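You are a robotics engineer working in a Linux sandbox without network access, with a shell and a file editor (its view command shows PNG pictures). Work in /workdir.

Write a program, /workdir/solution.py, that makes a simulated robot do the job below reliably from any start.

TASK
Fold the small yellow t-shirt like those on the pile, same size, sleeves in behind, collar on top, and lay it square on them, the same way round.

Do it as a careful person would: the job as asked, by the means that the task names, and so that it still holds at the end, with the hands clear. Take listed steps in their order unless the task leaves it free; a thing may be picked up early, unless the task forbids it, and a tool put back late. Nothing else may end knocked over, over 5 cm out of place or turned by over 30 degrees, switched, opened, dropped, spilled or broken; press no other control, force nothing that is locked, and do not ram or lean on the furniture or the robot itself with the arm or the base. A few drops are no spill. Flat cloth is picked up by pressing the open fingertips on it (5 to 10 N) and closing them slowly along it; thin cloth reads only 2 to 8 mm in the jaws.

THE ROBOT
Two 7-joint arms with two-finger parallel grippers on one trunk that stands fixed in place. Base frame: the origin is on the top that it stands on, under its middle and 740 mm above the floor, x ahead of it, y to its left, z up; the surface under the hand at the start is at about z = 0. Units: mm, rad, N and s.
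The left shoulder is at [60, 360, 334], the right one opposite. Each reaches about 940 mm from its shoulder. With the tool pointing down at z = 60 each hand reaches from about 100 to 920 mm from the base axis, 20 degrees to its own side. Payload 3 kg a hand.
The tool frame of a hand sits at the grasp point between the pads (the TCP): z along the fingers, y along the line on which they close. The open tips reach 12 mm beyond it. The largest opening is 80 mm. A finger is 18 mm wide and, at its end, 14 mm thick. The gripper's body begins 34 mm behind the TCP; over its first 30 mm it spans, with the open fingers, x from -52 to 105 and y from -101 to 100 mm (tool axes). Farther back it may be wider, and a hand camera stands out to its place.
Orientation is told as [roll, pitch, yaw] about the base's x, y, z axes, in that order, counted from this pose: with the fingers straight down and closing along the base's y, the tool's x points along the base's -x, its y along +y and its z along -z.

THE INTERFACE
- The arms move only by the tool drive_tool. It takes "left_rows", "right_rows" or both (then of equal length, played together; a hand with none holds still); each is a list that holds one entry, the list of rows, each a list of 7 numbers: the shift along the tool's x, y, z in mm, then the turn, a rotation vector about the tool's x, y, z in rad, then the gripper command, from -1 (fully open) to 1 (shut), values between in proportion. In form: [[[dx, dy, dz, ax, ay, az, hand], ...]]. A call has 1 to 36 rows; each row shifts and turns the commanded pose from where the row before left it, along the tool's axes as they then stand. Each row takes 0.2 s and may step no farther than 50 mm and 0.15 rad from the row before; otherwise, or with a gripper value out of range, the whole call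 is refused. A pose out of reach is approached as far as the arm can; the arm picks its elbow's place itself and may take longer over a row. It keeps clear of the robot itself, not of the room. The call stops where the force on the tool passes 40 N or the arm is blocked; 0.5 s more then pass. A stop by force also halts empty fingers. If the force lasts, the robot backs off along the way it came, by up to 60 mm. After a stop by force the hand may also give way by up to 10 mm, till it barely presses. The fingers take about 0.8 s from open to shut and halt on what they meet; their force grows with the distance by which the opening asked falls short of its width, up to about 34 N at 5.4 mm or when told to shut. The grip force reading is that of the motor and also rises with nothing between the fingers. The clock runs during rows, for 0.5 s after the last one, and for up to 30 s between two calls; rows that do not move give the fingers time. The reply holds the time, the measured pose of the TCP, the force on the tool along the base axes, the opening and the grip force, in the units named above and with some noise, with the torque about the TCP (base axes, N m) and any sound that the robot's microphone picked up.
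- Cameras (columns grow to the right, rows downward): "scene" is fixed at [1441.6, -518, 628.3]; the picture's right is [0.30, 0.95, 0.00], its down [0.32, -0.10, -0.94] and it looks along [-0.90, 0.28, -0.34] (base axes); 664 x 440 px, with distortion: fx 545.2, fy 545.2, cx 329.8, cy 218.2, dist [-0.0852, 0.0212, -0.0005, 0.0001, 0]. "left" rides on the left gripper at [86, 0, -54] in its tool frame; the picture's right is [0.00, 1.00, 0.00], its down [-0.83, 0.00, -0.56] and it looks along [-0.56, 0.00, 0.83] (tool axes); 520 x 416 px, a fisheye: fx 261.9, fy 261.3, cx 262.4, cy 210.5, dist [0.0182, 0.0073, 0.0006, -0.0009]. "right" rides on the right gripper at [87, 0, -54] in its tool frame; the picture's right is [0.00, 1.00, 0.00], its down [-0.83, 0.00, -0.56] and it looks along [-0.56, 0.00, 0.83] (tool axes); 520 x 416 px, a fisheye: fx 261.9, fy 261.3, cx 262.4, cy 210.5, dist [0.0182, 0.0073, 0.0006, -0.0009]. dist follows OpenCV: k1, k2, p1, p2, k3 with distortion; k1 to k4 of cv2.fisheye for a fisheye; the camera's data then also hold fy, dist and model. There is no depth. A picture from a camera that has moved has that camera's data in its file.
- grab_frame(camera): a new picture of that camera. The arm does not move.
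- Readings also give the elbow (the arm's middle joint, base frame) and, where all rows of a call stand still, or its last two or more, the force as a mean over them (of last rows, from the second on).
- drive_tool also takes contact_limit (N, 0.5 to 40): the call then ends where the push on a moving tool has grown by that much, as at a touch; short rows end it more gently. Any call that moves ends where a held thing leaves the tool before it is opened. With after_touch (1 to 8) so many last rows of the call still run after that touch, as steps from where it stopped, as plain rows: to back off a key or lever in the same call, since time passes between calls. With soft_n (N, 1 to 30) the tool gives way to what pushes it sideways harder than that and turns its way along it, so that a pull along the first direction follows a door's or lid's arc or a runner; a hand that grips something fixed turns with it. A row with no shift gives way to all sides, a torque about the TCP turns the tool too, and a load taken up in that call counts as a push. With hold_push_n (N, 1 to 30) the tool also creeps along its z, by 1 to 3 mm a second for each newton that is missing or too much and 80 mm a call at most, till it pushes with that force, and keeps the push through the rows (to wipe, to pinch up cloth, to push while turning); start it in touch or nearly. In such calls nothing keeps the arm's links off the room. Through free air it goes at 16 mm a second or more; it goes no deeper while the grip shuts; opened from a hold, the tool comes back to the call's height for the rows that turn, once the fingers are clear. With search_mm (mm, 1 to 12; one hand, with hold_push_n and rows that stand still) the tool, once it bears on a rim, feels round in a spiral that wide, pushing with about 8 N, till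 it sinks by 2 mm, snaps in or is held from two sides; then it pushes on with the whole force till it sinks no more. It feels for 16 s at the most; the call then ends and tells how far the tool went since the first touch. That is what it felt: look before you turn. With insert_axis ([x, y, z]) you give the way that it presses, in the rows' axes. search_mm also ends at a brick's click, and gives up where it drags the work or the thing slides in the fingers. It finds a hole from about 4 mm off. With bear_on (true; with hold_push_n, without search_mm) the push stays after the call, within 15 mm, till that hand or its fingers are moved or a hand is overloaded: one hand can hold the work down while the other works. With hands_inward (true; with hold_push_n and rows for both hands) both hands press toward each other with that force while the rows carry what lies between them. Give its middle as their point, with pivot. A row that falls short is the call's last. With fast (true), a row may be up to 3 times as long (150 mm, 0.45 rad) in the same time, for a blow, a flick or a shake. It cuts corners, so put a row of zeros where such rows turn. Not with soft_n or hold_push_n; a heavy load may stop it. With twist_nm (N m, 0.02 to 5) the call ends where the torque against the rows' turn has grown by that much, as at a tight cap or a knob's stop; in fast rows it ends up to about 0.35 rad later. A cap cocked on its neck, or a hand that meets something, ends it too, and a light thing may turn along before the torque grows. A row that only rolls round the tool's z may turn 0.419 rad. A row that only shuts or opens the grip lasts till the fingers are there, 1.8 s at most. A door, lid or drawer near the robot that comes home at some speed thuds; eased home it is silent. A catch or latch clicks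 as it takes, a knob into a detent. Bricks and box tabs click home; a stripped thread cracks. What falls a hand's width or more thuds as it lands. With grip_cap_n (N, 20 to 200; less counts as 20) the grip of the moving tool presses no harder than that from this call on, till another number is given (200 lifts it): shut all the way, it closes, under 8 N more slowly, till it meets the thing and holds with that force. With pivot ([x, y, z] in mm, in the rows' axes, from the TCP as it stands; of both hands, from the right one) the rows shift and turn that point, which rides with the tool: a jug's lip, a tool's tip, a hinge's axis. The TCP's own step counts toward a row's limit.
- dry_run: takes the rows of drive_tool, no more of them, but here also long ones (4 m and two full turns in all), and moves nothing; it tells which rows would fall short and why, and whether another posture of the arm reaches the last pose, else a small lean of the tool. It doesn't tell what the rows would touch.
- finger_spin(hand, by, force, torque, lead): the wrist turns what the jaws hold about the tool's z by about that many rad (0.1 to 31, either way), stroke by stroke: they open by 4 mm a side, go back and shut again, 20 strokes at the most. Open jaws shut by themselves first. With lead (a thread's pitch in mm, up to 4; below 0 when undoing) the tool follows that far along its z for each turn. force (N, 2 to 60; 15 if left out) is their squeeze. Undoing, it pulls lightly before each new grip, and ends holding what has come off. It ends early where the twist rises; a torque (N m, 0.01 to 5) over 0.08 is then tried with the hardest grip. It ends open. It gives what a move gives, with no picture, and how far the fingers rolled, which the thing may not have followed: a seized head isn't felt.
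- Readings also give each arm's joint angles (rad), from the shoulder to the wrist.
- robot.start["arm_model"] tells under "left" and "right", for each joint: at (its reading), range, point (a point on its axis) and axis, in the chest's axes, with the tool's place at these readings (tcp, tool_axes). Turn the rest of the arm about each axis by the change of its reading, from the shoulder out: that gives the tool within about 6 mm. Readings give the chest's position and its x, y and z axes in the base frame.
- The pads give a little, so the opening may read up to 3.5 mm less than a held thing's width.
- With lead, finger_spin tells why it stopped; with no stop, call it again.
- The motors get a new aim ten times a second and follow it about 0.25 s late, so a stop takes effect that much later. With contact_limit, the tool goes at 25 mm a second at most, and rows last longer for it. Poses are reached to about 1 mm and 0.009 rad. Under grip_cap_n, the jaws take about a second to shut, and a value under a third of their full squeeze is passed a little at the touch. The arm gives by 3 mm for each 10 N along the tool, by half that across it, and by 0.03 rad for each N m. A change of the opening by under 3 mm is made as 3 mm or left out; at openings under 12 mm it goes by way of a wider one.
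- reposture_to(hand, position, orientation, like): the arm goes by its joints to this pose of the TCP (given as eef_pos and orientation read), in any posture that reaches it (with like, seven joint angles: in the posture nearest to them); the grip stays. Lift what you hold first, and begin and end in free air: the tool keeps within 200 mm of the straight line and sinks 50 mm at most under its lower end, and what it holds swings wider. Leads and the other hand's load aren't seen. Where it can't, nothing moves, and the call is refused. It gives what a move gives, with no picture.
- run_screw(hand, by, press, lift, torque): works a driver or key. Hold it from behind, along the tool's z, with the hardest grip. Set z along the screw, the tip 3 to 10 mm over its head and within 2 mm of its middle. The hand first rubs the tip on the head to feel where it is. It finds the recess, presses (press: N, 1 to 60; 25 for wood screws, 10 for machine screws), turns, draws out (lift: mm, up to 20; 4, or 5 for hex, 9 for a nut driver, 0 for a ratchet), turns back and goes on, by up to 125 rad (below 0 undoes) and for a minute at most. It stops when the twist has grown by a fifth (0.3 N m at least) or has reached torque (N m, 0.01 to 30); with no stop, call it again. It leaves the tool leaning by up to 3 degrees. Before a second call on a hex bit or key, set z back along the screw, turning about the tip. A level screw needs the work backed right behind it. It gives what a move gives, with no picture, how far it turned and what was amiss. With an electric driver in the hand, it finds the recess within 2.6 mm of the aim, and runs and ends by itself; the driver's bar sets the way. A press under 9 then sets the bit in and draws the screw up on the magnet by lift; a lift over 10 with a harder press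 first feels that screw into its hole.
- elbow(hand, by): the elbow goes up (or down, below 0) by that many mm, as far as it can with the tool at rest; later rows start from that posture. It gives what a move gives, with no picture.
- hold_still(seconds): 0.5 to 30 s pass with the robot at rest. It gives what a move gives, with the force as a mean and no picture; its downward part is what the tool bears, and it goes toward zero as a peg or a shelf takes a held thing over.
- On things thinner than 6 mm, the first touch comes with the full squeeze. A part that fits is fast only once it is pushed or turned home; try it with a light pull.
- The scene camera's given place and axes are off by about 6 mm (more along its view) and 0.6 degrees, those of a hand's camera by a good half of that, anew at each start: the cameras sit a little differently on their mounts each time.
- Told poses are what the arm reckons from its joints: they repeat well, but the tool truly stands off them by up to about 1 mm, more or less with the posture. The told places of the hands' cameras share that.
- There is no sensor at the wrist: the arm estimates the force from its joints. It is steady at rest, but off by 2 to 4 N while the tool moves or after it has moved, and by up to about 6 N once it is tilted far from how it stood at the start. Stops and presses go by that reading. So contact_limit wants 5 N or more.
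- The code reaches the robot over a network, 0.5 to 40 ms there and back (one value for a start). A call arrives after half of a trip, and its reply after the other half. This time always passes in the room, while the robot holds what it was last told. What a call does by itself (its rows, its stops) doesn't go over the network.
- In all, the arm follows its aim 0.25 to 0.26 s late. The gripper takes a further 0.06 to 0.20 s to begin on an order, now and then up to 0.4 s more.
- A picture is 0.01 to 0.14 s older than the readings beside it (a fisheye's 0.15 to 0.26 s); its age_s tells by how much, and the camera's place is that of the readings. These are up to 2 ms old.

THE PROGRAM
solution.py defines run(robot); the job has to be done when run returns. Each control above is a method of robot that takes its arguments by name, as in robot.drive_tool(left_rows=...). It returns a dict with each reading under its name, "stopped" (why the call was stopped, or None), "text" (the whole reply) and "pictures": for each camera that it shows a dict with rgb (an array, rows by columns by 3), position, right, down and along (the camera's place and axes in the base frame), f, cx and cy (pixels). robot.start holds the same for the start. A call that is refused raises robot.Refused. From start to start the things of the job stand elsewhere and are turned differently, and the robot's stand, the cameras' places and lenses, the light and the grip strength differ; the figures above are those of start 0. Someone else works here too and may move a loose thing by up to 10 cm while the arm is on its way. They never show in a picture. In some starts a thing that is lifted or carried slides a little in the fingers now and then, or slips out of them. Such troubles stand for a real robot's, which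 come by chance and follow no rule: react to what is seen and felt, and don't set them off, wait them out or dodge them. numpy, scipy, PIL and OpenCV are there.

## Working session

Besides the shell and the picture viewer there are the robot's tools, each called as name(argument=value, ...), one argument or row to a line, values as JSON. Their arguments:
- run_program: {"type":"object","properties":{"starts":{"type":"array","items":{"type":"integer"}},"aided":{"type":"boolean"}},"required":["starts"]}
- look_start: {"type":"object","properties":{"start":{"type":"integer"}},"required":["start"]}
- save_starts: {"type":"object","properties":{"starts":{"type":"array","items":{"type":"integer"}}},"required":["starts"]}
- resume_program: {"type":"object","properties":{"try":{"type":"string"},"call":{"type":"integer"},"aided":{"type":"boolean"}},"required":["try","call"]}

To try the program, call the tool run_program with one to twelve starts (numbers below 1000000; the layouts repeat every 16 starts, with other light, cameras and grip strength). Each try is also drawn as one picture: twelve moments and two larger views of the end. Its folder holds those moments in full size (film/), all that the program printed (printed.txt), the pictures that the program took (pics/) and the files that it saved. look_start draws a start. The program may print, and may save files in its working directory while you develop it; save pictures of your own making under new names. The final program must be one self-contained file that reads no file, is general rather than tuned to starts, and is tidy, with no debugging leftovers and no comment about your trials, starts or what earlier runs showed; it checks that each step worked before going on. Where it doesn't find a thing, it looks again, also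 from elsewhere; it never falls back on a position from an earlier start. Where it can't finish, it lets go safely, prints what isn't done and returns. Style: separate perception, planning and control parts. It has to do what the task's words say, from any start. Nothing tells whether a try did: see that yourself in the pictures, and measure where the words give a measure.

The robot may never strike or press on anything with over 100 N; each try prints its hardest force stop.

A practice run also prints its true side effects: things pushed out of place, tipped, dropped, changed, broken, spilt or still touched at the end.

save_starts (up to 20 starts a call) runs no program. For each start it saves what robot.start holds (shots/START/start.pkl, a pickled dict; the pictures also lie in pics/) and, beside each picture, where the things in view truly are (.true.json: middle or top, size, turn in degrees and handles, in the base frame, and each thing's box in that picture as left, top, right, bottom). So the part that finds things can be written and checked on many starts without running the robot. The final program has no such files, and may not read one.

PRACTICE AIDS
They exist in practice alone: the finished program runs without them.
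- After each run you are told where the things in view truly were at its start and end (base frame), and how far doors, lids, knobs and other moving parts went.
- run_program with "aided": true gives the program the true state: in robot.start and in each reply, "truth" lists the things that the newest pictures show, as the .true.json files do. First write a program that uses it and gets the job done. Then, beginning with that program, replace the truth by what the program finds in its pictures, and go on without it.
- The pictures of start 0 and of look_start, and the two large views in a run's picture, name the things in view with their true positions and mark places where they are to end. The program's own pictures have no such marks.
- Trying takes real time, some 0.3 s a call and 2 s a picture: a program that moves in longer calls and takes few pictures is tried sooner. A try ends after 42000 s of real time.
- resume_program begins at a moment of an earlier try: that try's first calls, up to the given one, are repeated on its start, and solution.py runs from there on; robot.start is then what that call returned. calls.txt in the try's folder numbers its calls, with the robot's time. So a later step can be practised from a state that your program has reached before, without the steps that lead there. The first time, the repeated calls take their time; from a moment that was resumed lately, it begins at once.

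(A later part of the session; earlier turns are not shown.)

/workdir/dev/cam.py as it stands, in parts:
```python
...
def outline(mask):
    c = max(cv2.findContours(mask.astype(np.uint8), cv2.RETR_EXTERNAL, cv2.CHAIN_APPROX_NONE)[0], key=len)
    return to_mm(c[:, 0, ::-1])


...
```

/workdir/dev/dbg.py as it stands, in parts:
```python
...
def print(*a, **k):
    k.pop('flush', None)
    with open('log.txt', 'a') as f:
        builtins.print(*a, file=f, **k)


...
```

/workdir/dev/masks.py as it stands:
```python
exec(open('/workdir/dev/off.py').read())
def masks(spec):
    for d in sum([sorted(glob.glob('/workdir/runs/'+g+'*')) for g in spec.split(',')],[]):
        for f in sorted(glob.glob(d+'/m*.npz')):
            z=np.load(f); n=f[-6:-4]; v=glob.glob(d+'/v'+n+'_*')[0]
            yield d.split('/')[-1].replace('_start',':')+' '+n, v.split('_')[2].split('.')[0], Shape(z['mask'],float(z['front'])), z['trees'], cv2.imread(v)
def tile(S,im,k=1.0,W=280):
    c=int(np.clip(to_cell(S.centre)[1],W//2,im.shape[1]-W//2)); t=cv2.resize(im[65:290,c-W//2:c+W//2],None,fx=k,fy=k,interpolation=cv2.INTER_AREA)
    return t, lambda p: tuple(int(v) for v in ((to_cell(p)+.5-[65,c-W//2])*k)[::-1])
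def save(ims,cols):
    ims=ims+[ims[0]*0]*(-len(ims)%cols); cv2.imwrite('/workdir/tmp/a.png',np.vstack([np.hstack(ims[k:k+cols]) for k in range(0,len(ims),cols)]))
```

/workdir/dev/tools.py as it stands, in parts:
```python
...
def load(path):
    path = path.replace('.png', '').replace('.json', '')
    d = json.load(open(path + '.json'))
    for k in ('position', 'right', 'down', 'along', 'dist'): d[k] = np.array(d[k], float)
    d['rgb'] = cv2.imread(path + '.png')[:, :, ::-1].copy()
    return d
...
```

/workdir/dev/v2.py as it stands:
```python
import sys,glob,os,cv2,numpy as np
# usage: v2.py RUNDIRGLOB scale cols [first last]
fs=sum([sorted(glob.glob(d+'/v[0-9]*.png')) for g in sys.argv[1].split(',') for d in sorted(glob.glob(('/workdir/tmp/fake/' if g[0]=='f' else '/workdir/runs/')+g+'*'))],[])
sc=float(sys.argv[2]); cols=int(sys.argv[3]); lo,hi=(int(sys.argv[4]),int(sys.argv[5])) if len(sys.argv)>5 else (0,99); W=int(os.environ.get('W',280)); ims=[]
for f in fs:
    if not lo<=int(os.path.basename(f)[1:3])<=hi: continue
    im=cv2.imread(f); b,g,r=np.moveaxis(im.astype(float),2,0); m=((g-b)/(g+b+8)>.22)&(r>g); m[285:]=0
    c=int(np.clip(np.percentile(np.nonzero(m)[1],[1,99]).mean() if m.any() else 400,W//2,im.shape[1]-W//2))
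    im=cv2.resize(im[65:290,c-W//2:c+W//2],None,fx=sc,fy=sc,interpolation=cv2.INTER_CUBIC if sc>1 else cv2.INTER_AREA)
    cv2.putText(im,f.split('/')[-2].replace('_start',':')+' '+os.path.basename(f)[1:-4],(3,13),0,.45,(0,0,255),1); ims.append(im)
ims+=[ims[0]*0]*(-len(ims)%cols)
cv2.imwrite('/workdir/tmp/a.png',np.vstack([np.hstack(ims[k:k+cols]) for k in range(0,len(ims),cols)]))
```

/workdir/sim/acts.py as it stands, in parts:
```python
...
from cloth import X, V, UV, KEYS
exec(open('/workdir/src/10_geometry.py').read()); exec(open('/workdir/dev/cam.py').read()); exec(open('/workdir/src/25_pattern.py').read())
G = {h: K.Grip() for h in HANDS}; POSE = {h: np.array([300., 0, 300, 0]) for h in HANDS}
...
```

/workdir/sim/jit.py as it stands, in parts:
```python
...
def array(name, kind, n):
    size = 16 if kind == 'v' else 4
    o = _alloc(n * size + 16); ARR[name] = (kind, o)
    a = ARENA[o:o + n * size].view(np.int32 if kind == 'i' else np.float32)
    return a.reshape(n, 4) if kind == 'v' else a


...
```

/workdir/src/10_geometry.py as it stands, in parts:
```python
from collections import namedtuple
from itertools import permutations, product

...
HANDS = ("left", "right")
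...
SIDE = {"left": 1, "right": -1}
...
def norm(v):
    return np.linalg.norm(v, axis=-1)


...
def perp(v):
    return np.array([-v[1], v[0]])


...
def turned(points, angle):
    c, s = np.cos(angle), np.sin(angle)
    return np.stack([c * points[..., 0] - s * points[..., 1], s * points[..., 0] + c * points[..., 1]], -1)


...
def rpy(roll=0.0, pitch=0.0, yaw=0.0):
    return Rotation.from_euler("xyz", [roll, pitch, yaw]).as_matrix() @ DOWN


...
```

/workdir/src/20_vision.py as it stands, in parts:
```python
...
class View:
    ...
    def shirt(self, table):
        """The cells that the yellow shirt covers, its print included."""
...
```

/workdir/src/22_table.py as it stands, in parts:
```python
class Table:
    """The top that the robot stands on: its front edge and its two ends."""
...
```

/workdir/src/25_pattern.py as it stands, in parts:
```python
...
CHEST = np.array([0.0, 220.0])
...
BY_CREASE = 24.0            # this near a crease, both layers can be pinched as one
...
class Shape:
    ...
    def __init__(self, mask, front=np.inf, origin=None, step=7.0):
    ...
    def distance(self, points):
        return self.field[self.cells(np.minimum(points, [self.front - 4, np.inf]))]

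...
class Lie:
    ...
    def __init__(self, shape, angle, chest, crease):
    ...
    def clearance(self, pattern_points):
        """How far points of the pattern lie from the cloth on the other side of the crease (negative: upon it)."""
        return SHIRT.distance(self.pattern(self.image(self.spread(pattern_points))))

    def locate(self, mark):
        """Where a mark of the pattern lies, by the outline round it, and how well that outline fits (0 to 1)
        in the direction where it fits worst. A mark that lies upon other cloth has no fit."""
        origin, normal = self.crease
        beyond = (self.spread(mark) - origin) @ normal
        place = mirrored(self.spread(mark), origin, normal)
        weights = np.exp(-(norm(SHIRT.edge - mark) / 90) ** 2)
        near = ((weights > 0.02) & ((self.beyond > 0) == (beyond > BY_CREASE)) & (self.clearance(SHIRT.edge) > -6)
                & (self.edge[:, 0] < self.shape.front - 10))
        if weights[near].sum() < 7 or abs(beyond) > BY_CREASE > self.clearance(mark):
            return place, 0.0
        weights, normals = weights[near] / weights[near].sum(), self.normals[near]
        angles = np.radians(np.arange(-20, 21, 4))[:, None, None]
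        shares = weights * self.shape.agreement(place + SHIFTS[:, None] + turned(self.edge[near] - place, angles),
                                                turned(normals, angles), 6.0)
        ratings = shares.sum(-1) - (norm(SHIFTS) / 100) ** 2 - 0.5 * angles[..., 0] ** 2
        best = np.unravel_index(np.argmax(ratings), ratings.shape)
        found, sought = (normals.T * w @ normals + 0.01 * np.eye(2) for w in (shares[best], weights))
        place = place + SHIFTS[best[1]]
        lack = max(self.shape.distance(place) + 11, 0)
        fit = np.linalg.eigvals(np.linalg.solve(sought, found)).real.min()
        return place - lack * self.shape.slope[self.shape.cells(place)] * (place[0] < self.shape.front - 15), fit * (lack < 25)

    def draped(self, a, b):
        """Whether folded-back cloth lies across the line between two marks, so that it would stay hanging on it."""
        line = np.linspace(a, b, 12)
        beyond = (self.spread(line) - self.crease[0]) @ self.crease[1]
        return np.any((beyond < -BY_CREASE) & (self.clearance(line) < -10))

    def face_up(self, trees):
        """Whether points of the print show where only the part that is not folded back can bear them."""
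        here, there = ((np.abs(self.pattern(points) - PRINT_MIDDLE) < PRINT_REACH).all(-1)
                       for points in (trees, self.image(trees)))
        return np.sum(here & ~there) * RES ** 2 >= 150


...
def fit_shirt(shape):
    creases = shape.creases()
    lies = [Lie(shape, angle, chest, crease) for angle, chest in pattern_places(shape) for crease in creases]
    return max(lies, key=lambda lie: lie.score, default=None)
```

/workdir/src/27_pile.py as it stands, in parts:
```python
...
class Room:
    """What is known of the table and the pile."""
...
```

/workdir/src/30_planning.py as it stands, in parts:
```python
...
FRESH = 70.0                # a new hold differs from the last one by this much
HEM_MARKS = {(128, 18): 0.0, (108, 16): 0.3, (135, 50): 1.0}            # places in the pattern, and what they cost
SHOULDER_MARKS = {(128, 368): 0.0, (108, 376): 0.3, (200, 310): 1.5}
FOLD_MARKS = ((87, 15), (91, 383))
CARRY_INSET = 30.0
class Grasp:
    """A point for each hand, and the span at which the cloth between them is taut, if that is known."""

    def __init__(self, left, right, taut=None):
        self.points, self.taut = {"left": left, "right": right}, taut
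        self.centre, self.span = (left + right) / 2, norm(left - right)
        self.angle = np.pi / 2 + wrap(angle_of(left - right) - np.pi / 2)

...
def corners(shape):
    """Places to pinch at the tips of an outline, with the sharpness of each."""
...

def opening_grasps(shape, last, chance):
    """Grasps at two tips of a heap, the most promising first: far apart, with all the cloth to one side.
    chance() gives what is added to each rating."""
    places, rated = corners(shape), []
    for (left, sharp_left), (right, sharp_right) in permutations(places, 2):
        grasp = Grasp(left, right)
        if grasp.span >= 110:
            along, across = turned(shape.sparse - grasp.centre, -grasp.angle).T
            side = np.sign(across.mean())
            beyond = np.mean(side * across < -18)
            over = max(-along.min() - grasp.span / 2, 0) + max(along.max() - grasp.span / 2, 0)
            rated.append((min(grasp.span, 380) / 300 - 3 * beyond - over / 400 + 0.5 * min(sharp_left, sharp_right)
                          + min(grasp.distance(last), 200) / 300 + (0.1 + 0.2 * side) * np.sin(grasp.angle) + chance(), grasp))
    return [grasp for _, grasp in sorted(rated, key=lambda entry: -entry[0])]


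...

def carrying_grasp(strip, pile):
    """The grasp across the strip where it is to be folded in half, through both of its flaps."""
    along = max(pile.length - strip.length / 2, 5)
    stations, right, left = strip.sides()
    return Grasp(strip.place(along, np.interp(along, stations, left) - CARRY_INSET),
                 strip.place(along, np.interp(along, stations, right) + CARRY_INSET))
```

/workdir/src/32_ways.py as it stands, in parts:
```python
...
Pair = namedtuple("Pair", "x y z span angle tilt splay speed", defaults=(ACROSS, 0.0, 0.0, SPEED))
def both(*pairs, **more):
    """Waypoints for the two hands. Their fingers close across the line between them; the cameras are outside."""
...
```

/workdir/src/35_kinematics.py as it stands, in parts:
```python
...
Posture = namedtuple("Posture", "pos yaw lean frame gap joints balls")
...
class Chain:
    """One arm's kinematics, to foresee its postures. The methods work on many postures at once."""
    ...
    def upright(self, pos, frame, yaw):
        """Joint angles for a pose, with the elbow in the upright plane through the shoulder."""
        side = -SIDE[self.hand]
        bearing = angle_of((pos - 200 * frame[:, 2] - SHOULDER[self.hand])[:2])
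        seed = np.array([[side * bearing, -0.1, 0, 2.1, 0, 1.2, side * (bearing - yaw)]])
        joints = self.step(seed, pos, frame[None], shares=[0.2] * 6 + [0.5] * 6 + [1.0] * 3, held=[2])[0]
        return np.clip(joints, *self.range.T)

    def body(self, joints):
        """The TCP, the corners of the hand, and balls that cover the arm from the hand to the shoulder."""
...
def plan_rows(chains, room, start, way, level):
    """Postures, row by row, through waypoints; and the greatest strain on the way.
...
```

View /workdir/tmp/a.png

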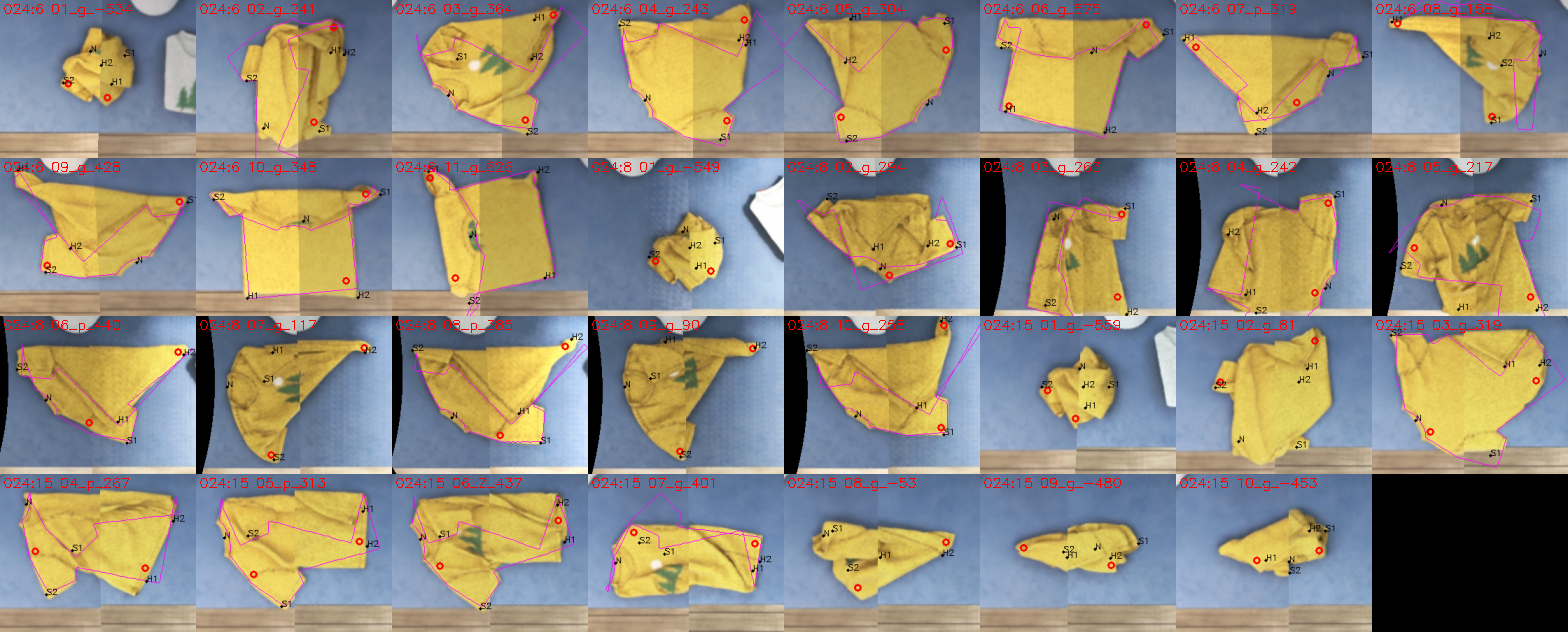

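```bash
cd /workdir && for s in 0 4 6 12 15; do echo == $s; grep -v "~ plan" runs/024_start$s/log.txt | grep -E "spread|nip|stretched|anew|Z taut|pile|U span" | sed -E 's/ real=[0-9]+//; s/F\[[^]]*\]//g; s/ +/ /g' | cut -c1-110 | awk '/spread|Z taut|U span|pile/{printf "\n%s", $0; next} /nip/{n=split($0,a," "); printf " | %s %s", a[8], a[n]; next} /stretched/{n=split($0,a," "); printf " | st %s %s %s", a[2], a[9], a[n]; next} {printf " | SLIP"}'; echo; done
```

```text
== 0

 spread taut None span 117 angle 58 score -547 | w4.0 w2.0 | SLIP
 spread taut None span 257 angle 113 score -392 | w6.3 w6.9 | st 353 w4.3 w6.6
 spread taut None span 419 angle 110 score 384 | w5.3 w4.0 | st 429 w5.0 w4.0
 spread taut 301 span 275 angle 172 score 703 | w5.0 w3.6
 spread taut None span 296 angle 85 score 563 | w8.2 w5.3 | st 278 w8.2 w3.3
 spread taut 301 span 271 angle 193 score 389 | w5.3 w4.0
 spread taut None span 188 angle 96 score 288 | w5.0 w5.0 | st 159 w5.0 w3.3
 spread taut 301 span 300 angle 171 score 394 | w6.3 w7.3
 Z taut 368 span 365 angle 96 score 786 | w3.6 w4.6
 pile [287. 184.] -29.7 215.0 178.0 41 true (284, 188, 60)
 spread taut None span 415 angle 75 score 342 | w7.9 w3.0 | st 431 w7.9 w3.0
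 spread taut 318 span 318 angle 87 score 354 | w4.6 w3.0
Not done: the shirt does not lie folded on the pile
== 4

 spread taut None span 113 angle 73 score -585 | w4.3 w1.8 | SLIP
 spread taut None span 338 angle 99 score -123 | w6.6 w1.9 | st 377 w6.3 w1.9
 spread taut None span 386 angle 40 score 285 | w3.4 w3.6 | st 435 w3.4 w3.3
 spread taut None span 253 angle 161 score 619 | w5.9 w4.0 | st 322 w2.8 w3.9
 spread taut 350 span 347 angle 78 score 607 | w3.5 w3.3
 Z taut 374 span 374 angle 93 score 591 | w3.0 w3.7
 pile [299. 412.] 28.9 213.0 175.0 45 true (291, 416, 117)
 U span 104 angle 0 | w6.3 w6.3
The shirt lies folded on the pile.
== 6

 spread taut None span 120 angle 70 score -535 | w5.1 w1.6 | st 162 w4.9 w1.6
 spread taut None span 276 angle 168 score 241 | w6.1 w2.1 | st 307 w4.9 w2.1
 spread taut None span 311 angle 165 score 364 | w7.4 w6.0 | st 347 w6.6 w3.5
 spread taut None span 292 angle -10 score 243 | w5.1 w8.6 | st 309 w4.5 w8.1
 spread taut None span 356 angle 122 score 305 | w3.6 w4.0 | st 372 w3.5 w3.9
 spread taut None span 455 angle 121 score 576 | w4.3 w3.6 | st 460 w4.2 w3.6
 spread taut 360 span 327 angle 61 score 320 | w4.8 w4.2
 spread taut None span 378 angle 45 score 159 | w3.6 w3.6 | st 462 w3.5 w3.6
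 spread taut None span 420 angle 116 score 428 | w6.4 w3.6 | st 451 w6.2 w3.6
 spread taut None span 255 angle -13 score 349 | w5.6 w7.5 | st 245 w3.5 w6.4
 spread taut None span 295 angle 194 score 626 | w3.6 w3.8 | st 311 w3.2 w3.5
Not done: the shirt does not lie folded on the pile
== 12

 spread taut None span 119 angle 78 score -569 | w6.5 w0.6 | w2.5 w2.5 | SLIP
 spread taut None span 349 angle 100 score -108 | w8.2 w4.2 | st 336 w8.0 w4.2
 spread taut None span 319 angle 104 score 200 | w4.4 w3.6 | st 337 w4.4 w3.6
 Z taut 372 span 372 angle 106 score 701 | w3.4 w5.7
 pile [309. 262.] 0.8 214.0 178.0 45 true (304, 263, 90)
 U span 110 angle 180 | w6.5 w6.7
Not done: the shirt is on the pile, but its size is off; the shirt is on the pile, but its edges are off
== 15

 spread taut None span 113 angle 46 score -559 | w3.8 w1.8 | st 186 w3.8 w1.8
 spread taut None span 295 angle 113 score 82 | w4.5 w4.5 | st 364 w4.5 w4.5
 spread taut None span 336 angle 116 score 319 | w2.4 w5.9 | st 368 w2.4 w3.8
 spread taut 350 span 318 angle 81 score 267 | w3.8 w3.5
 spread taut 350 span 318 angle 108 score 314 | w4.2 w3.5
 Z taut 368 span 362 angle 111 score 437 | w4.9 w3.8 | SLIP
 pile [244. 536.] 8.6 216.0 178.0 46 true (238, 542, 98)
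 spread taut None span 347 angle 84 score 401 | w4.5 w5.9 | SLIP
 spread taut None span 285 angle 117 score -53 | w4.5 w4.2 | SLIP
 spread taut None span 254 angle 79 score -481 | w7.7 w5.2 | SLIP
 spread taut None span 181 angle 99 score -453 | w7.3 w7.0 | SLIP
Not done: the shirt does not lie folded on the pile
```

```bash
cd /workdir && python3 dev/v2.py 024_start0,024_start4,024_start12 0.7 8; cat dev/off.py; cat sim/try.py; ls sim
```

```text
exec(open('/workdir/dev/tools.py').read()); ld=load; sh=sheet
for f in sorted(glob.glob('/workdir/src/[1-3]*.py')): exec(open(f).read())
def looks(run):
    """pairs of hand pictures taken one after the other"""
    fs=[f for f in sorted(glob.glob(run+'/pics/*_left.png')) if not os.path.basename(f).startswith('000')]; out=[]
    for f in fs:
        n=int(os.path.basename(f)[:3]); g=run+'/pics/%03d_right.png'%(n+1)
        if os.path.exists(g): out.append((n,[ld(f),ld(g)]))
    return out
"""The program on a stand-in robot with stand-in cloth. usage: try.py START [SEED]"""
import pickle, sys, os, json, builtins, time
sys.path.insert(0, '/workdir/sim')
import cloth as K
from cloth import X, V, UV, KEYS
exec(open(os.environ.get('PROG', '/workdir/solution.py')).read())
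exec(open('/workdir/dev/coll.py').read())
PILES = {0:(284,188,60),1:(324,456,86),2:(343,318,113),3:(261,118,115),4:(291,416,117),5:(259,178,71),6:(299,481,85),7:(342,236,83),8:(258,98,123),9:(316,295,64),10:(310,245,77),11:(349,407,86),12:(304,263,90),13:(333,419,66),14:(313,217,83),15:(238,542,98)}
say = builtins.print
class Fake:
    class Refused(Exception): pass
    def __init__(s, sid, seed):
        s.start = pickle.load(open(f'/workdir/shots/{sid}/start.pkl', 'rb')); s.st = dict(s.start); s.sid = sid; s.n = 0
        s.cmd = {h: (np.array(s.st[h + '_eef_pos']), rpy(*s.st[h + '_orientation'])) for h in HANDS}
        s.ch = {h: Chain(h, s.start['arm_model'][h], np.array([0, 0, 334.])) for h in HANDS}
        s.q = {h: np.array(s.st[h + '_joint angles']) for h in HANDS}
        s.rng = np.random.default_rng(seed); s.g = {h: K.Grip() for h in HANDS}; s.w = {h: 80. for h in HANDS}; s.w0 = dict(s.w); s.shut = {h: False for h in HANDS}
        s.edge, s.end = (464, -555) if sid in (6, 15) else (514, -750); s.pile = PILES[sid]
        K.material(s.rng.uniform(17, 23), s.rng.uniform(.4, .7), s.rng.uniform(.5, .9))
        c = [t for t in json.load(open(f'/workdir/shots/{sid}/pics/000_scene.true.json'))['things'] if 'yellow' in t['name']][0]['centre']
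        K.crumple(s.rng, (min(c[0], 330), min(c[1], s.pile[1] - 290)))
        K.set_boxes([((s.edge - 1000, 0, -20), (1000, 3000, 20), 0), ((s.pile[0], s.pile[1], 0), (114, 94, 42), np.radians(s.pile[2] - 90))])
        s.rays = {}; s.start['truth'] = s.truth(); s.frames = []; s.hist = {h: [s.cmd[h][0]] * 5 for h in HANDS}
    def truth(s):
        return [{'name': 'yellow', 'own_corners': X[KEYS[:4], :3].tolist(), 'neck': X[KEYS[4], :3].tolist(), 'lies_open': 0, 'top_z': float(X[:, 2].max())}]
    def on_pile(s, xy):
        l = turned(xy - np.array(s.pile[:2]), -np.radians(s.pile[2] - 90)); return (abs(l[..., 0]) < 114) & (abs(l[..., 1]) < 94), l
    def floor(s, p, R):
        return max(12 + 42 * s.on_pile(q)[0] + 3.6 / K.LAYERS * min(K.layers_at(q), 6 * K.LAYERS // 2) for q in (p[:2] + R[:2, 1] * 25, p[:2] - R[:2, 1] * 25))
    def out(s, tag, worst=None):
        s.n += 1; notes = []; pull = 0
        if all(len(g.idx) for g in s.g.values()):
            pull = max(0, norm(s.cmd['left'][0] - s.cmd['right'][0]) - norm(UV[s.g['left'].idx][:, None] - UV[s.g['right'].idx]).min() - 10) * 0.12
        for h in HANDS:
            p, R = s.cmd[h]; x, f, pts, ax = (v[0] for v in s.ch[h].forward(s.q[h][None]))
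            s.st.update({h + '_eef_pos': p.round(1).tolist(), h + '_orientation': Rotation.from_matrix(R @ DOWN).as_euler('xyz').tolist(), h + '_joint angles': s.q[h].tolist(), h + '_elbow': pts[3].round().tolist(),
                h + '_ft_force': (pull * unit(s.cmd[OTHER[h]][0] - p) + s.rng.normal(0, .5, 3)).round(1).tolist(), h + '_grip_width': max(s.w[h], s.g[h].layers * 4 / K.LAYERS)})
            if norm(x - p) > 10: notes.append('%s SHORT %d' % (h, norm(x - p)))
            if np.minimum(s.q[h] - s.ch[h].range[:, 0], s.ch[h].range[:, 1] - s.q[h]).min() < 0.02: notes.append('%s joints %s' % (h, s.q[h].round(2)))
        worst = worst or clearance(s.ch, s.q['left'], s.q['right'])
        if worst[0] < 12: notes.append('clear %d %s' % worst)
        if notes: say('call', s.n, tag, s.cmd['left'][0].round(), s.cmd['right'][0].round(), notes)
        return dict(s.st, text='')
    def tick(s, pose, gap):
        for h in HANDS:
            s.hist[h] = s.hist[h][1:] + [pose[h][0]]; p, R = np.mean(s.hist[h], 0), pose[h][1]
            if h in gap:
                if (gap[h] < 1 or gap[h] < s.w[h] - 3 and p[2] < s.floor(p, R) + 6) and not s.shut[h]:
                    s.shut[h] = True; s.w0[h] = max(s.w[h], 5)
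                    if p[2] < s.floor(p, R) + 6: s.g[h].take(p, R, s.w[h], (s.rng.choice(s.plies) if s.w[h] < 52 else 12) * K.LAYERS // 2)
                s.w[h] += np.clip(gap[h] - s.w[h], -4, 4)
                if gap[h] > s.w[h] + 1 and s.w[h] > 6: s.shut[h] = False; s.g[h].drop()
                if s.shut[h] and len(s.g[h].idx): s.g[h].shut(np.clip(1 - s.w[h] / s.w0[h], 0, 1))
            s.g[h].aim(p, R)
        if any(len(g.idx) for g in s.g.values()) or np.abs(V[:, :3]).max() > 12 and s.st['time_s'] < s.last + 2: K.advance(2)
        if any(len(g.idx) for g in s.g.values()): s.last = s.st['time_s']
        s.st['time_s'] += .04
    last = 0; plies = [2, 4, 4]
    def drive_tool(s, **kw):
        rows = {h: np.array(kw[h + '_rows'][0]) for h in HANDS if h + '_rows' in kw}; n = len(next(iter(rows.values()))); assert n <= 36
        if 'hold_push_n' in kw:
            for h in rows:
                p, R = s.cmd[h]; p = p + R[:, 2] * min((p[2] - s.floor(p, R)) / -R[2, 2], 80); s.cmd[h] = p, R; s.hist[h] = [p] * 5
            s.st['time_s'] += 1.5
        worst = (999, ''); big = 3 if kw.get('fast') else 1; s.st['stopped'] = None
        for i in range(n):
            old = dict(s.cmd); gap = {h: 40 * (1 - rows[h][i][6]) for h in rows}
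            for h in rows:
                p, R = s.cmd[h]; r = rows[h][i]
                assert norm(r[:3]) <= 50 * big and norm(r[3:6]) <= .15 * big
                p, R = p + R @ r[:3], R @ Rotation.from_rotvec(r[3:6]).as_matrix()
                if 'contact_limit' in kw and p[2] < s.floor(p, R): p[2] = s.floor(p, R); s.st['stopped'] = 'as was asked'
                s.cmd[h] = p, R; s.q[h] = s.ch[h].step(s.q[h][None], p, R[None])[0]
            for t in np.arange(1, 6) / 5:
                s.tick({h: (old[h][0] + (s.cmd[h][0] - old[h][0]) * t, old[h][1] @ Rotation.from_rotvec(t * turn_between(old[h][1], s.cmd[h][1])).as_matrix()) for h in HANDS}, gap)
            while all(norm(rows[h][i][:6]) < 1e-6 for h in rows) and any(abs(s.w[h] - gap[h]) > .1 for h in rows): s.tick(s.cmd, gap)
            worst = min(worst, clearance(s.ch, s.q['left'], s.q['right']))
            if s.st['stopped']: break
        for k in range(12): s.tick(s.cmd, gap)
        return s.out('drive', worst)
    def elbow(s, hand, by):
        q = s.q[hand].copy()
        for k in range(10):
            q[2] *= 0.6; q = s.ch[hand].step(q[None], s.cmd[hand][0], s.cmd[hand][1][None], held=[2])[0]
        s.q[hand] = q; s.st['time_s'] += 1.5; s.st['stopped'] = None
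        return s.out('elbow')
    def hold_still(s, **k): return s.out('still')
    def reposture_to(s, hand, position, orientation, like):
        s.cmd[hand] = np.array(position), rpy(*orientation); s.q[hand] = np.array(like); s.st['time_s'] += 2.5; s.st['stopped'] = None
        return s.out('reposture')
    def grab_frame(s, camera):
        if camera == 'scene': s.n += 1; return {'pictures': s.start['pictures'], 'truth': s.truth()}
        s.n += 1; d = dict(s.start['pictures'][camera]); p, R = s.cmd[camera]
        d.update(position=p + R @ [86, 0, -54], right=R[:, 1], down=R @ [-.83, 0, -.558], along=R @ [-.558, 0, .83], dist=[0, 0, 0, 0])
        if camera not in s.rays:
            u, v = np.meshgrid((np.arange(520) - d['cx']) / d['f'], (np.arange(416) - d['cy']) / d['fy']); t = np.hypot(u, v) + 1e-9
            s.rays[camera] = np.dstack([u / t * np.sin(t), v / t * np.sin(t), np.cos(t)])
        ray = s.rays[camera] @ np.array([d['right'], d['down'], d['along']]); o = d['position']
        hit = lambda z: o[:2] + ray[..., :2] * ((z - o[2]) / np.minimum(ray[..., 2:], -1e-3))
        im = np.zeros((416, 520, 3)); im[:] = (150, 125, 100); g = hit(0)
        im[(g[..., 0] < s.edge) & (g[..., 1] > s.end) & (g[..., 1] < 850)] = (100, 125, 170)
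        for z in (0, 10, 20, 30, 42):
            m, l = s.on_pile(hit(z)); im[m] = (130, 45, 40) if z < 21 else (205, 205, 200)
        im[m & (l[..., 0] > 30) & (abs(l[..., 1]) < 48 - (110 - l[..., 0]) * .4)] = (90, 140, 110)
        for h in HANDS: im[norm(g - SHOULDER[h][:2]) < 75] = 225
        col, row, _ = project(d, X[:, :3].astype(float)); dist = norm(X[:, :3] - o)
        m, c, _ = K.draw(np.column_stack([col, row, dist]), o, (416, 520)); im[m] = c
        d['rgb'] = np.clip(im + s.rng.normal(0, 2, im.shape), 0, 255).astype(np.uint8)
        return {'pictures': {camera: d}, 'truth': s.truth()}
sid = int(sys.argv[1]); seed = int(sys.argv[2]) if len(sys.argv) > 2 else 0
out = '/workdir/tmp/fake/f%d_start%d' % (seed, sid); os.system('rm -rf %s; mkdir -p %s' % (out, out)); os.chdir(out)
F = Fake(sid, seed); t0 = time.time()
if len(sys.argv) > 3: exec(sys.argv[3])
run(F); say('calls', F.n, 'time %.0f real %.0f' % (F.st['time_s'], time.time() - t0))
acts.py
cloth.py
e1.py
jit.py
learn.py
pol1.py
scan.py
t1.py
t2.py
t3.py
t4.py
t5.py
t_jit.py
try.py
u.py
```

View /workdir/tmp/a.png

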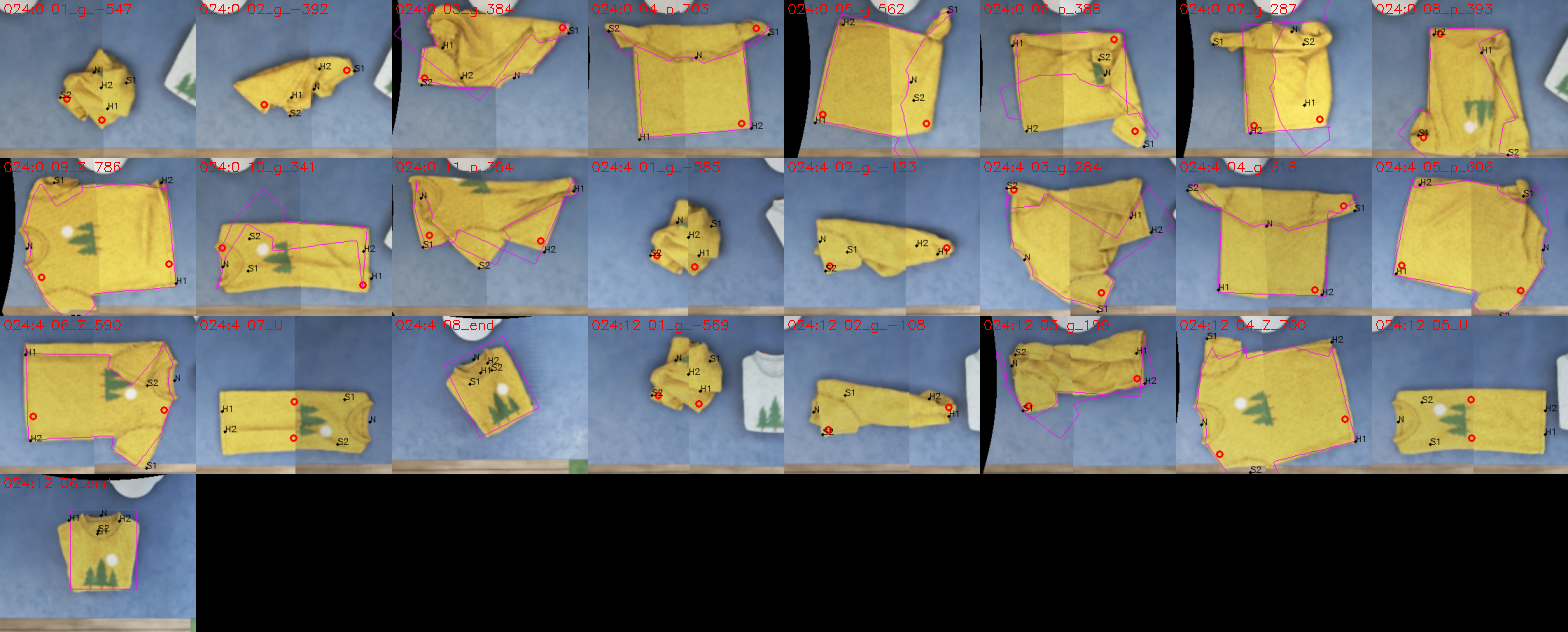

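```bash
cd /workdir && cp -r src tmp/src_024 && python3 - <<'E'
import re
p='src/30_planning.py'; s=open(p).read()
s=s.replace('''HEM_MARKS = {(128, 18): 0.0, (108, 16): 0.3, (135, 50): 1.0}            # places in the pattern, and what they cost
SHOULDER_MARKS = {(128, 368): 0.0, (108, 376): 0.3, (200, 310): 1.5}
''','''# Places in the pattern, and pairs of them, each with the number of further steps that it is likely to cost.
HEM = {(128, 18): 0.0, (108, 16): 0.2, (135, 55): 0.4, (135, 75): 0.6, (135, 100): 0.8}
TOP = {(128, 368): 0.0, (108, 376): 0.15, (85, 386): 0.4}
SLEEVE = {(200, 310): 0.8}
HOLDS = {"side": (HEM, {**TOP, **SLEEVE}, 1, 0.0), "top": (TOP, {**TOP, **SLEEVE}, -1, 1.3), "hem": (HEM, HEM, -1, 2.0)}
BLIND_COST = 2.6
''')
s=s.replace('''    def __init__(self, left, right, taut=None):
        self.points, self.taut = {"left": left, "right": right}, taut
''','''    def __init__(self, left, right, taut=None, kind="tips", cost=0.0):
        self.points, self.taut, self.kind, self.cost = {"left": left, "right": right}, taut, kind, cost
''')
a=s.index('def opening_grasps'); b=s.index('def carrying_grasp')
s=s[:a]+'''def tip_grasps(shape, last):
    """Grasps at two tips of an outline. The cheap ones are far apart and have all the cloth to one side."""
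    grasps = []
    for (left, sharp_left), (right, sharp_right) in permutations(corners(shape), 2):
        grasp = Grasp(left, right)
        if grasp.span >= 110:
            along, across = turned(shape.sparse - grasp.centre, -grasp.angle).T
            side = np.sign(across.mean())
            beyond = np.mean(side * across < -18)
            over = max(-along.min() - grasp.span / 2, 0) + max(along.max() - grasp.span / 2, 0)
            grasp.cost = (3 * beyond + over / 400 - min(grasp.span, 380) / 300 - 0.5 * min(sharp_left, sharp_right)
                          - min(grasp.distance(last), 200) / 300 - (0.1 + 0.2 * side) * np.sin(grasp.angle))
            grasps.append(grasp)
    least = min((grasp.cost for grasp in grasps), default=0.0)
    for grasp in grasps:
        grasp.cost += BLIND_COST - least
    return grasps


def marked_grasps(lie, first, second, mirror, fit):
    """Grasps at two marks of the pattern, for either side of it and either hand on the first mark.
    Each comes with its marks, and with whether the face that is up will hang towards the robot."""
    for side in (1, -1):
        marks = np.array([first, second]) * [[side, 1], [side * mirror, 1]]
        places, fits = zip(*(lie.locate(tuple(mark)) for mark in marks))
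        length, span = norm(marks[0] - marks[1]), norm(places[0] - places[1])
        if min(fits) >= fit and 110 < span < length + 30:
            for left, right in ((0, 1), (1, 0)):
                grasp = Grasp(places[left], places[right], max(length, span) if span > length - 25 else None)
                grasp.cost = 0.3 * left * (mirror > 0) + 0.15 * abs(grasp.angle - np.pi / 2) + 1.5 * max(0.7 - min(fits), 0)
                yield grasp, marks, (CHEST - marks[0]) @ perp(marks[left] - marks[right]) > 0


def spreading_grasps(lie, face_up):
    """Grasps at known places of the shirt. The cheapest lay it out lengthwise and face up."""
    for kind, (firsts, seconds, mirror, cost) in HOLDS.items():
        for first, second in product(firsts, seconds):
            for grasp, marks, inward in marked_grasps(lie, first, second, mirror, 0.42):
                grasp.kind = kind
                grasp.cost += cost + firsts[first] + seconds[second] + 2 * lie.draped(*marks)
                if kind == "side":
                    grasp.cost += 0.8 * (inward == face_up) + np.clip((480 - lie.score) / 200, 0, 1)
                yield grasp


def folding_grasps(lie):
    """Grasps at the ends of a fold line of the shirt that lies face up."""
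    return [grasp for grasp, marks, inward in marked_grasps(lie, *FOLD_MARKS, 1, 0.4)
            if inward and grasp.taut and not lie.draped(*marks)]


'''+s[b:]
open(p,'w').write(s)

p='src/25_pattern.py'; s=open(p).read()
s=s.replace('''    def locate(self, mark):''','''    @lru_cache(maxsize=32)
    def locate(self, mark):''')
open(p,'w').write(s)
p='src/10_geometry.py'; s=open(p).read()
s=s.replace('from itertools','from functools import lru_cache\nfrom itertools')
open(p,'w').write(s)
E
cat > tmp/t.py <<'E'
exec(open('/workdir/dev/masks.py').read())
ims=[]
for name,kind,S,trees,im in masks(sys.argv[1]):
    L=fit_shirt(S)
    if L.score<-200 or kind in('U','end'): continue
    t,px=tile(S,im,.68)
    G=tip_grasps(S,None)+(list(spreading_grasps(L,L.face_up(trees))) if L.score>120 else [])
    G=[g for g in sorted(G,key=lambda g:g.cost) if abs(g.angle-np.pi/2)<np.pi/2+.25 and all(p[0]<S.front-24 for p in g.points.values())]
    for g,c in zip(G[:2][::-1],((255,0,0),(0,0,255))): cv2.line(t,*map(px,g.points.values()),c,2)
    cv2.putText(t,name[4:]+' %d %s %.1f'%(L.score,G[0].kind,G[0].cost),(3,148),0,.4,(0,0,0),1); ims.append(t)
save(ims,8)
E
time python3 tmp/t.py 024
```

```text
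real	0m12.232s
user	0m11.870s
sys	0m0.499s
```

View /workdir/tmp/a.png

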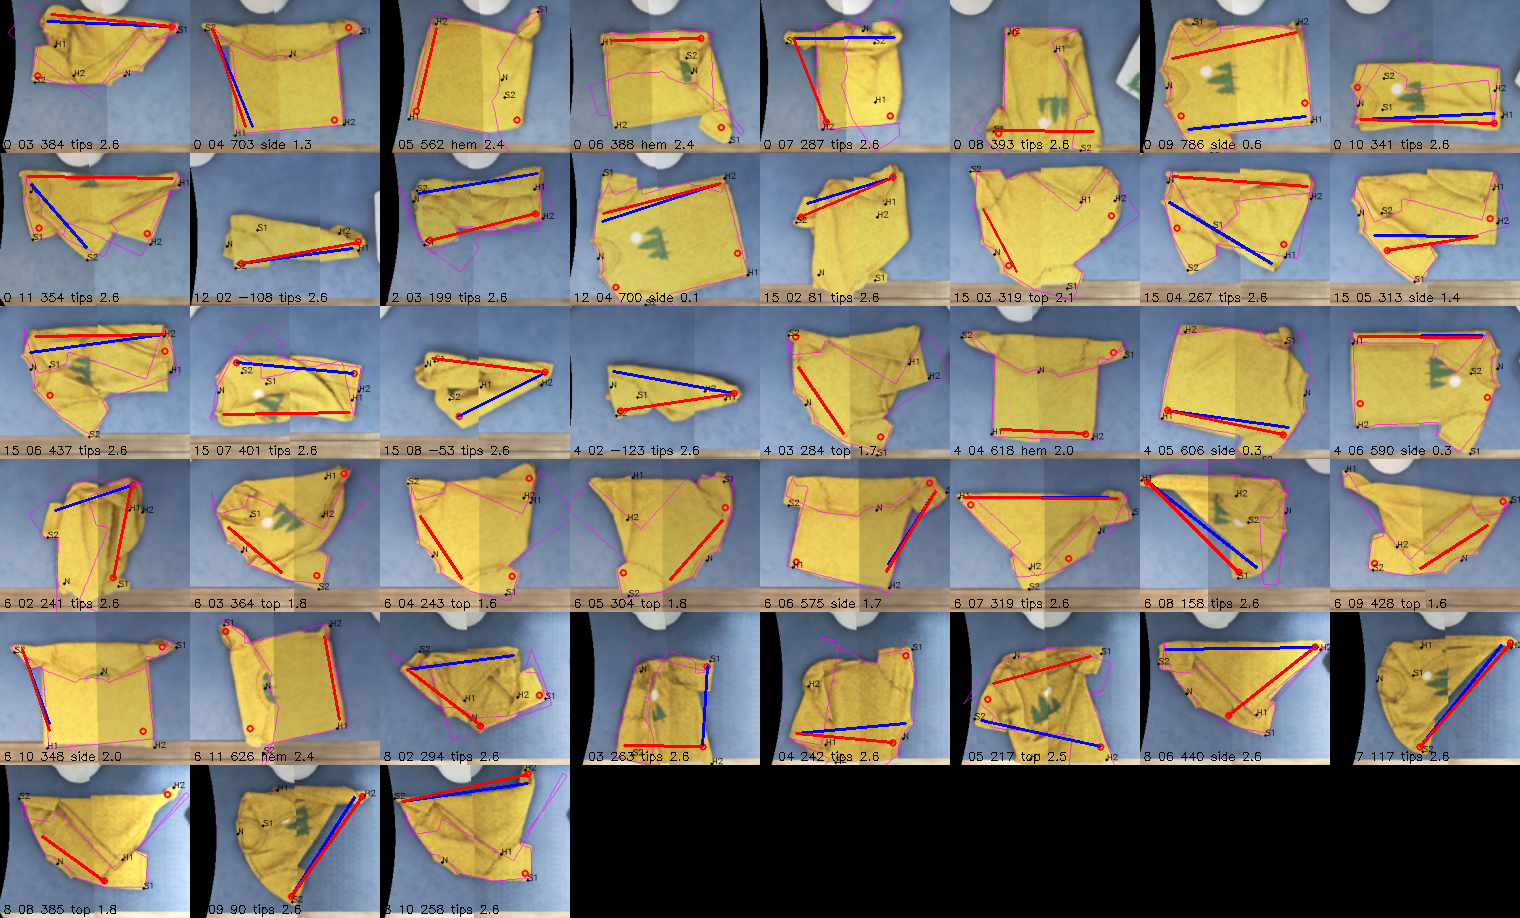

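```bash
cd /workdir && python3 - <<'E'
p='src/25_pattern.py'; s=open(p).read()
s=s.replace('''        if weights[near].sum() < 7 or abs(beyond) > BY_CREASE > self.clearance(mark):
            return place, 0.0
''','''        free = 1.0 if abs(beyond) < BY_CREASE else min(self.clearance(mark) / BY_CREASE, 1.0)
        if weights[near].sum() < 7 or free <= 0:
            return place, 0.0
''').replace("fit = np.linalg.eigvals","fit = free * np.linalg.eigvals")
open(p,'w').write(s)
E
cat > tmp/k.py <<'E'
exec(open('/workdir/dev/off.py').read())
import pickle
st=pickle.load(open('/workdir/shots/0/start.pkl','rb'))
ch={h:Chain(h,st['arm_model'][h],np.array([0,0,334.])) for h in HANDS}
room=Room(); room.table=Table(510,-900,800)
def begin(pair):
    w=both(pair)[0]; o={}
    for h in HANDS:
        f=rpy(yaw=w[h]['yaw'])@Rotation.from_rotvec([*w[h]['lean'],0]).as_matrix(); q=ch[h].upright(w[h]['pos'],f,w[h]['yaw'])
        o[h]=Posture(w[h]['pos'],w[h]['yaw'],np.array(w[h]['lean']),f,0,q,ch[h].body(q[None])[2][0])
    return o
if __name__=='__main__':
  for span in (180,250,350):
    for y in (0,-100,-180,-260,-340):
        out=[]
        for low,tilt in ((24,0),(30,.3),(45,.3),(55,.6),(30,-.3)):
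            best=None
            for back in (250,220,200,185,170,150,130):
                way=both(Pair(565,y,290,span),Pair(back+155,y,120,span,tilt=tilt/2),Pair(back+50,y,low+30,span,tilt=tilt,speed=150),Pair(back,y,low,span,tilt=tilt,speed=150))
                rows,s=plan_rows(ch,room,begin(Pair(425,y,400,span)),way,False)
                if s>.9: break
                best=(back,[round(SIDE[h]*rows[h][-1].lean[0],1) for h in HANDS])
            out.append(best)
        print(span,y,*out)
E
time python3 tmp/k.py | sed 's/np.float64//g; s/[()]//g'
```

```text
180 0 130, [0.3, 0.1] 130, [0.2, 0.3] 130, [0.3, 0.2] 130, [0.6, 0.6] 130, [0.3, 0.1]
180 -100 185, [0.1, 0.3] 185, [0.1, 0.4] 150, [0.2, 0.7] 170, [0.5, 0.7] 185, [-0.2, 0.5]
180 -180 250, [0.0, 0.4] 250, [0.3, 0.5] 200, [0.3, 0.7] 220, [0.6, 0.7] 250, [-0.3, 0.5]
180 -260 None None 220, [0.3, 0.7] 200, [0.5, 0.8] None
180 -340 250, [0.0, 0.3] 220, [0.3, 0.3] 220, [0.4, 0.6] 185, [0.6, 0.7] 200, [0.1, 0.4]
250 0 130, [0.3, 0.4] 130, [0.4, 0.4] 130, [0.4, 0.4] 130, [0.7, 0.7] 130, [0.4, 0.4]
250 -100 220, [0.0, 0.4] 220, [0.3, 0.4] 185, [0.3, 0.6] 170, [0.6, 0.7] 130, [0.0, 0.3]
250 -180 None 250, [0.3, 0.5] 220, [0.3, 0.7] 200, [0.6, 0.8] 250, [-0.3, 0.5]
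250 -260 None 250, [0.3, 0.5] 220, [0.3, 0.7] 200, [0.6, 0.7] 250, [-0.3, 0.5]
250 -340 250, [0.0, 0.3] 220, [0.3, 0.4] 200, [0.3, 0.6] 170, [0.7, 0.6] 250, [-0.3, 0.3]
350 0 130, [0.2, 0.3] 130, [0.3, 0.3] 130, [0.4, 0.4] 130, [0.6, 0.6] 130, [0.4, 0.1]
350 -100 250, [0.1, 0.4] 250, [0.3, 0.5] 200, [0.4, 0.7] 185, [0.6, 0.8] 250, [-0.2, 0.5]
350 -180 None 250, [0.3, 0.5] 250, [0.3, 0.6] 200, [0.6, 0.7] None
350 -260 250, [0.0, 0.4] 250, [0.3, 0.5] 220, [0.3, 0.6] 185, [0.6, 0.8] 250, [-0.3, 0.5]
350 -340 150, [0.2, 0.3] 150, [0.3, 0.3] 130, [0.3, 0.5] 130, [0.6, 0.6] 150, [0.0, 0.3]
real	0m13.629s
user	0m13.796s
sys	0m0.019s
```

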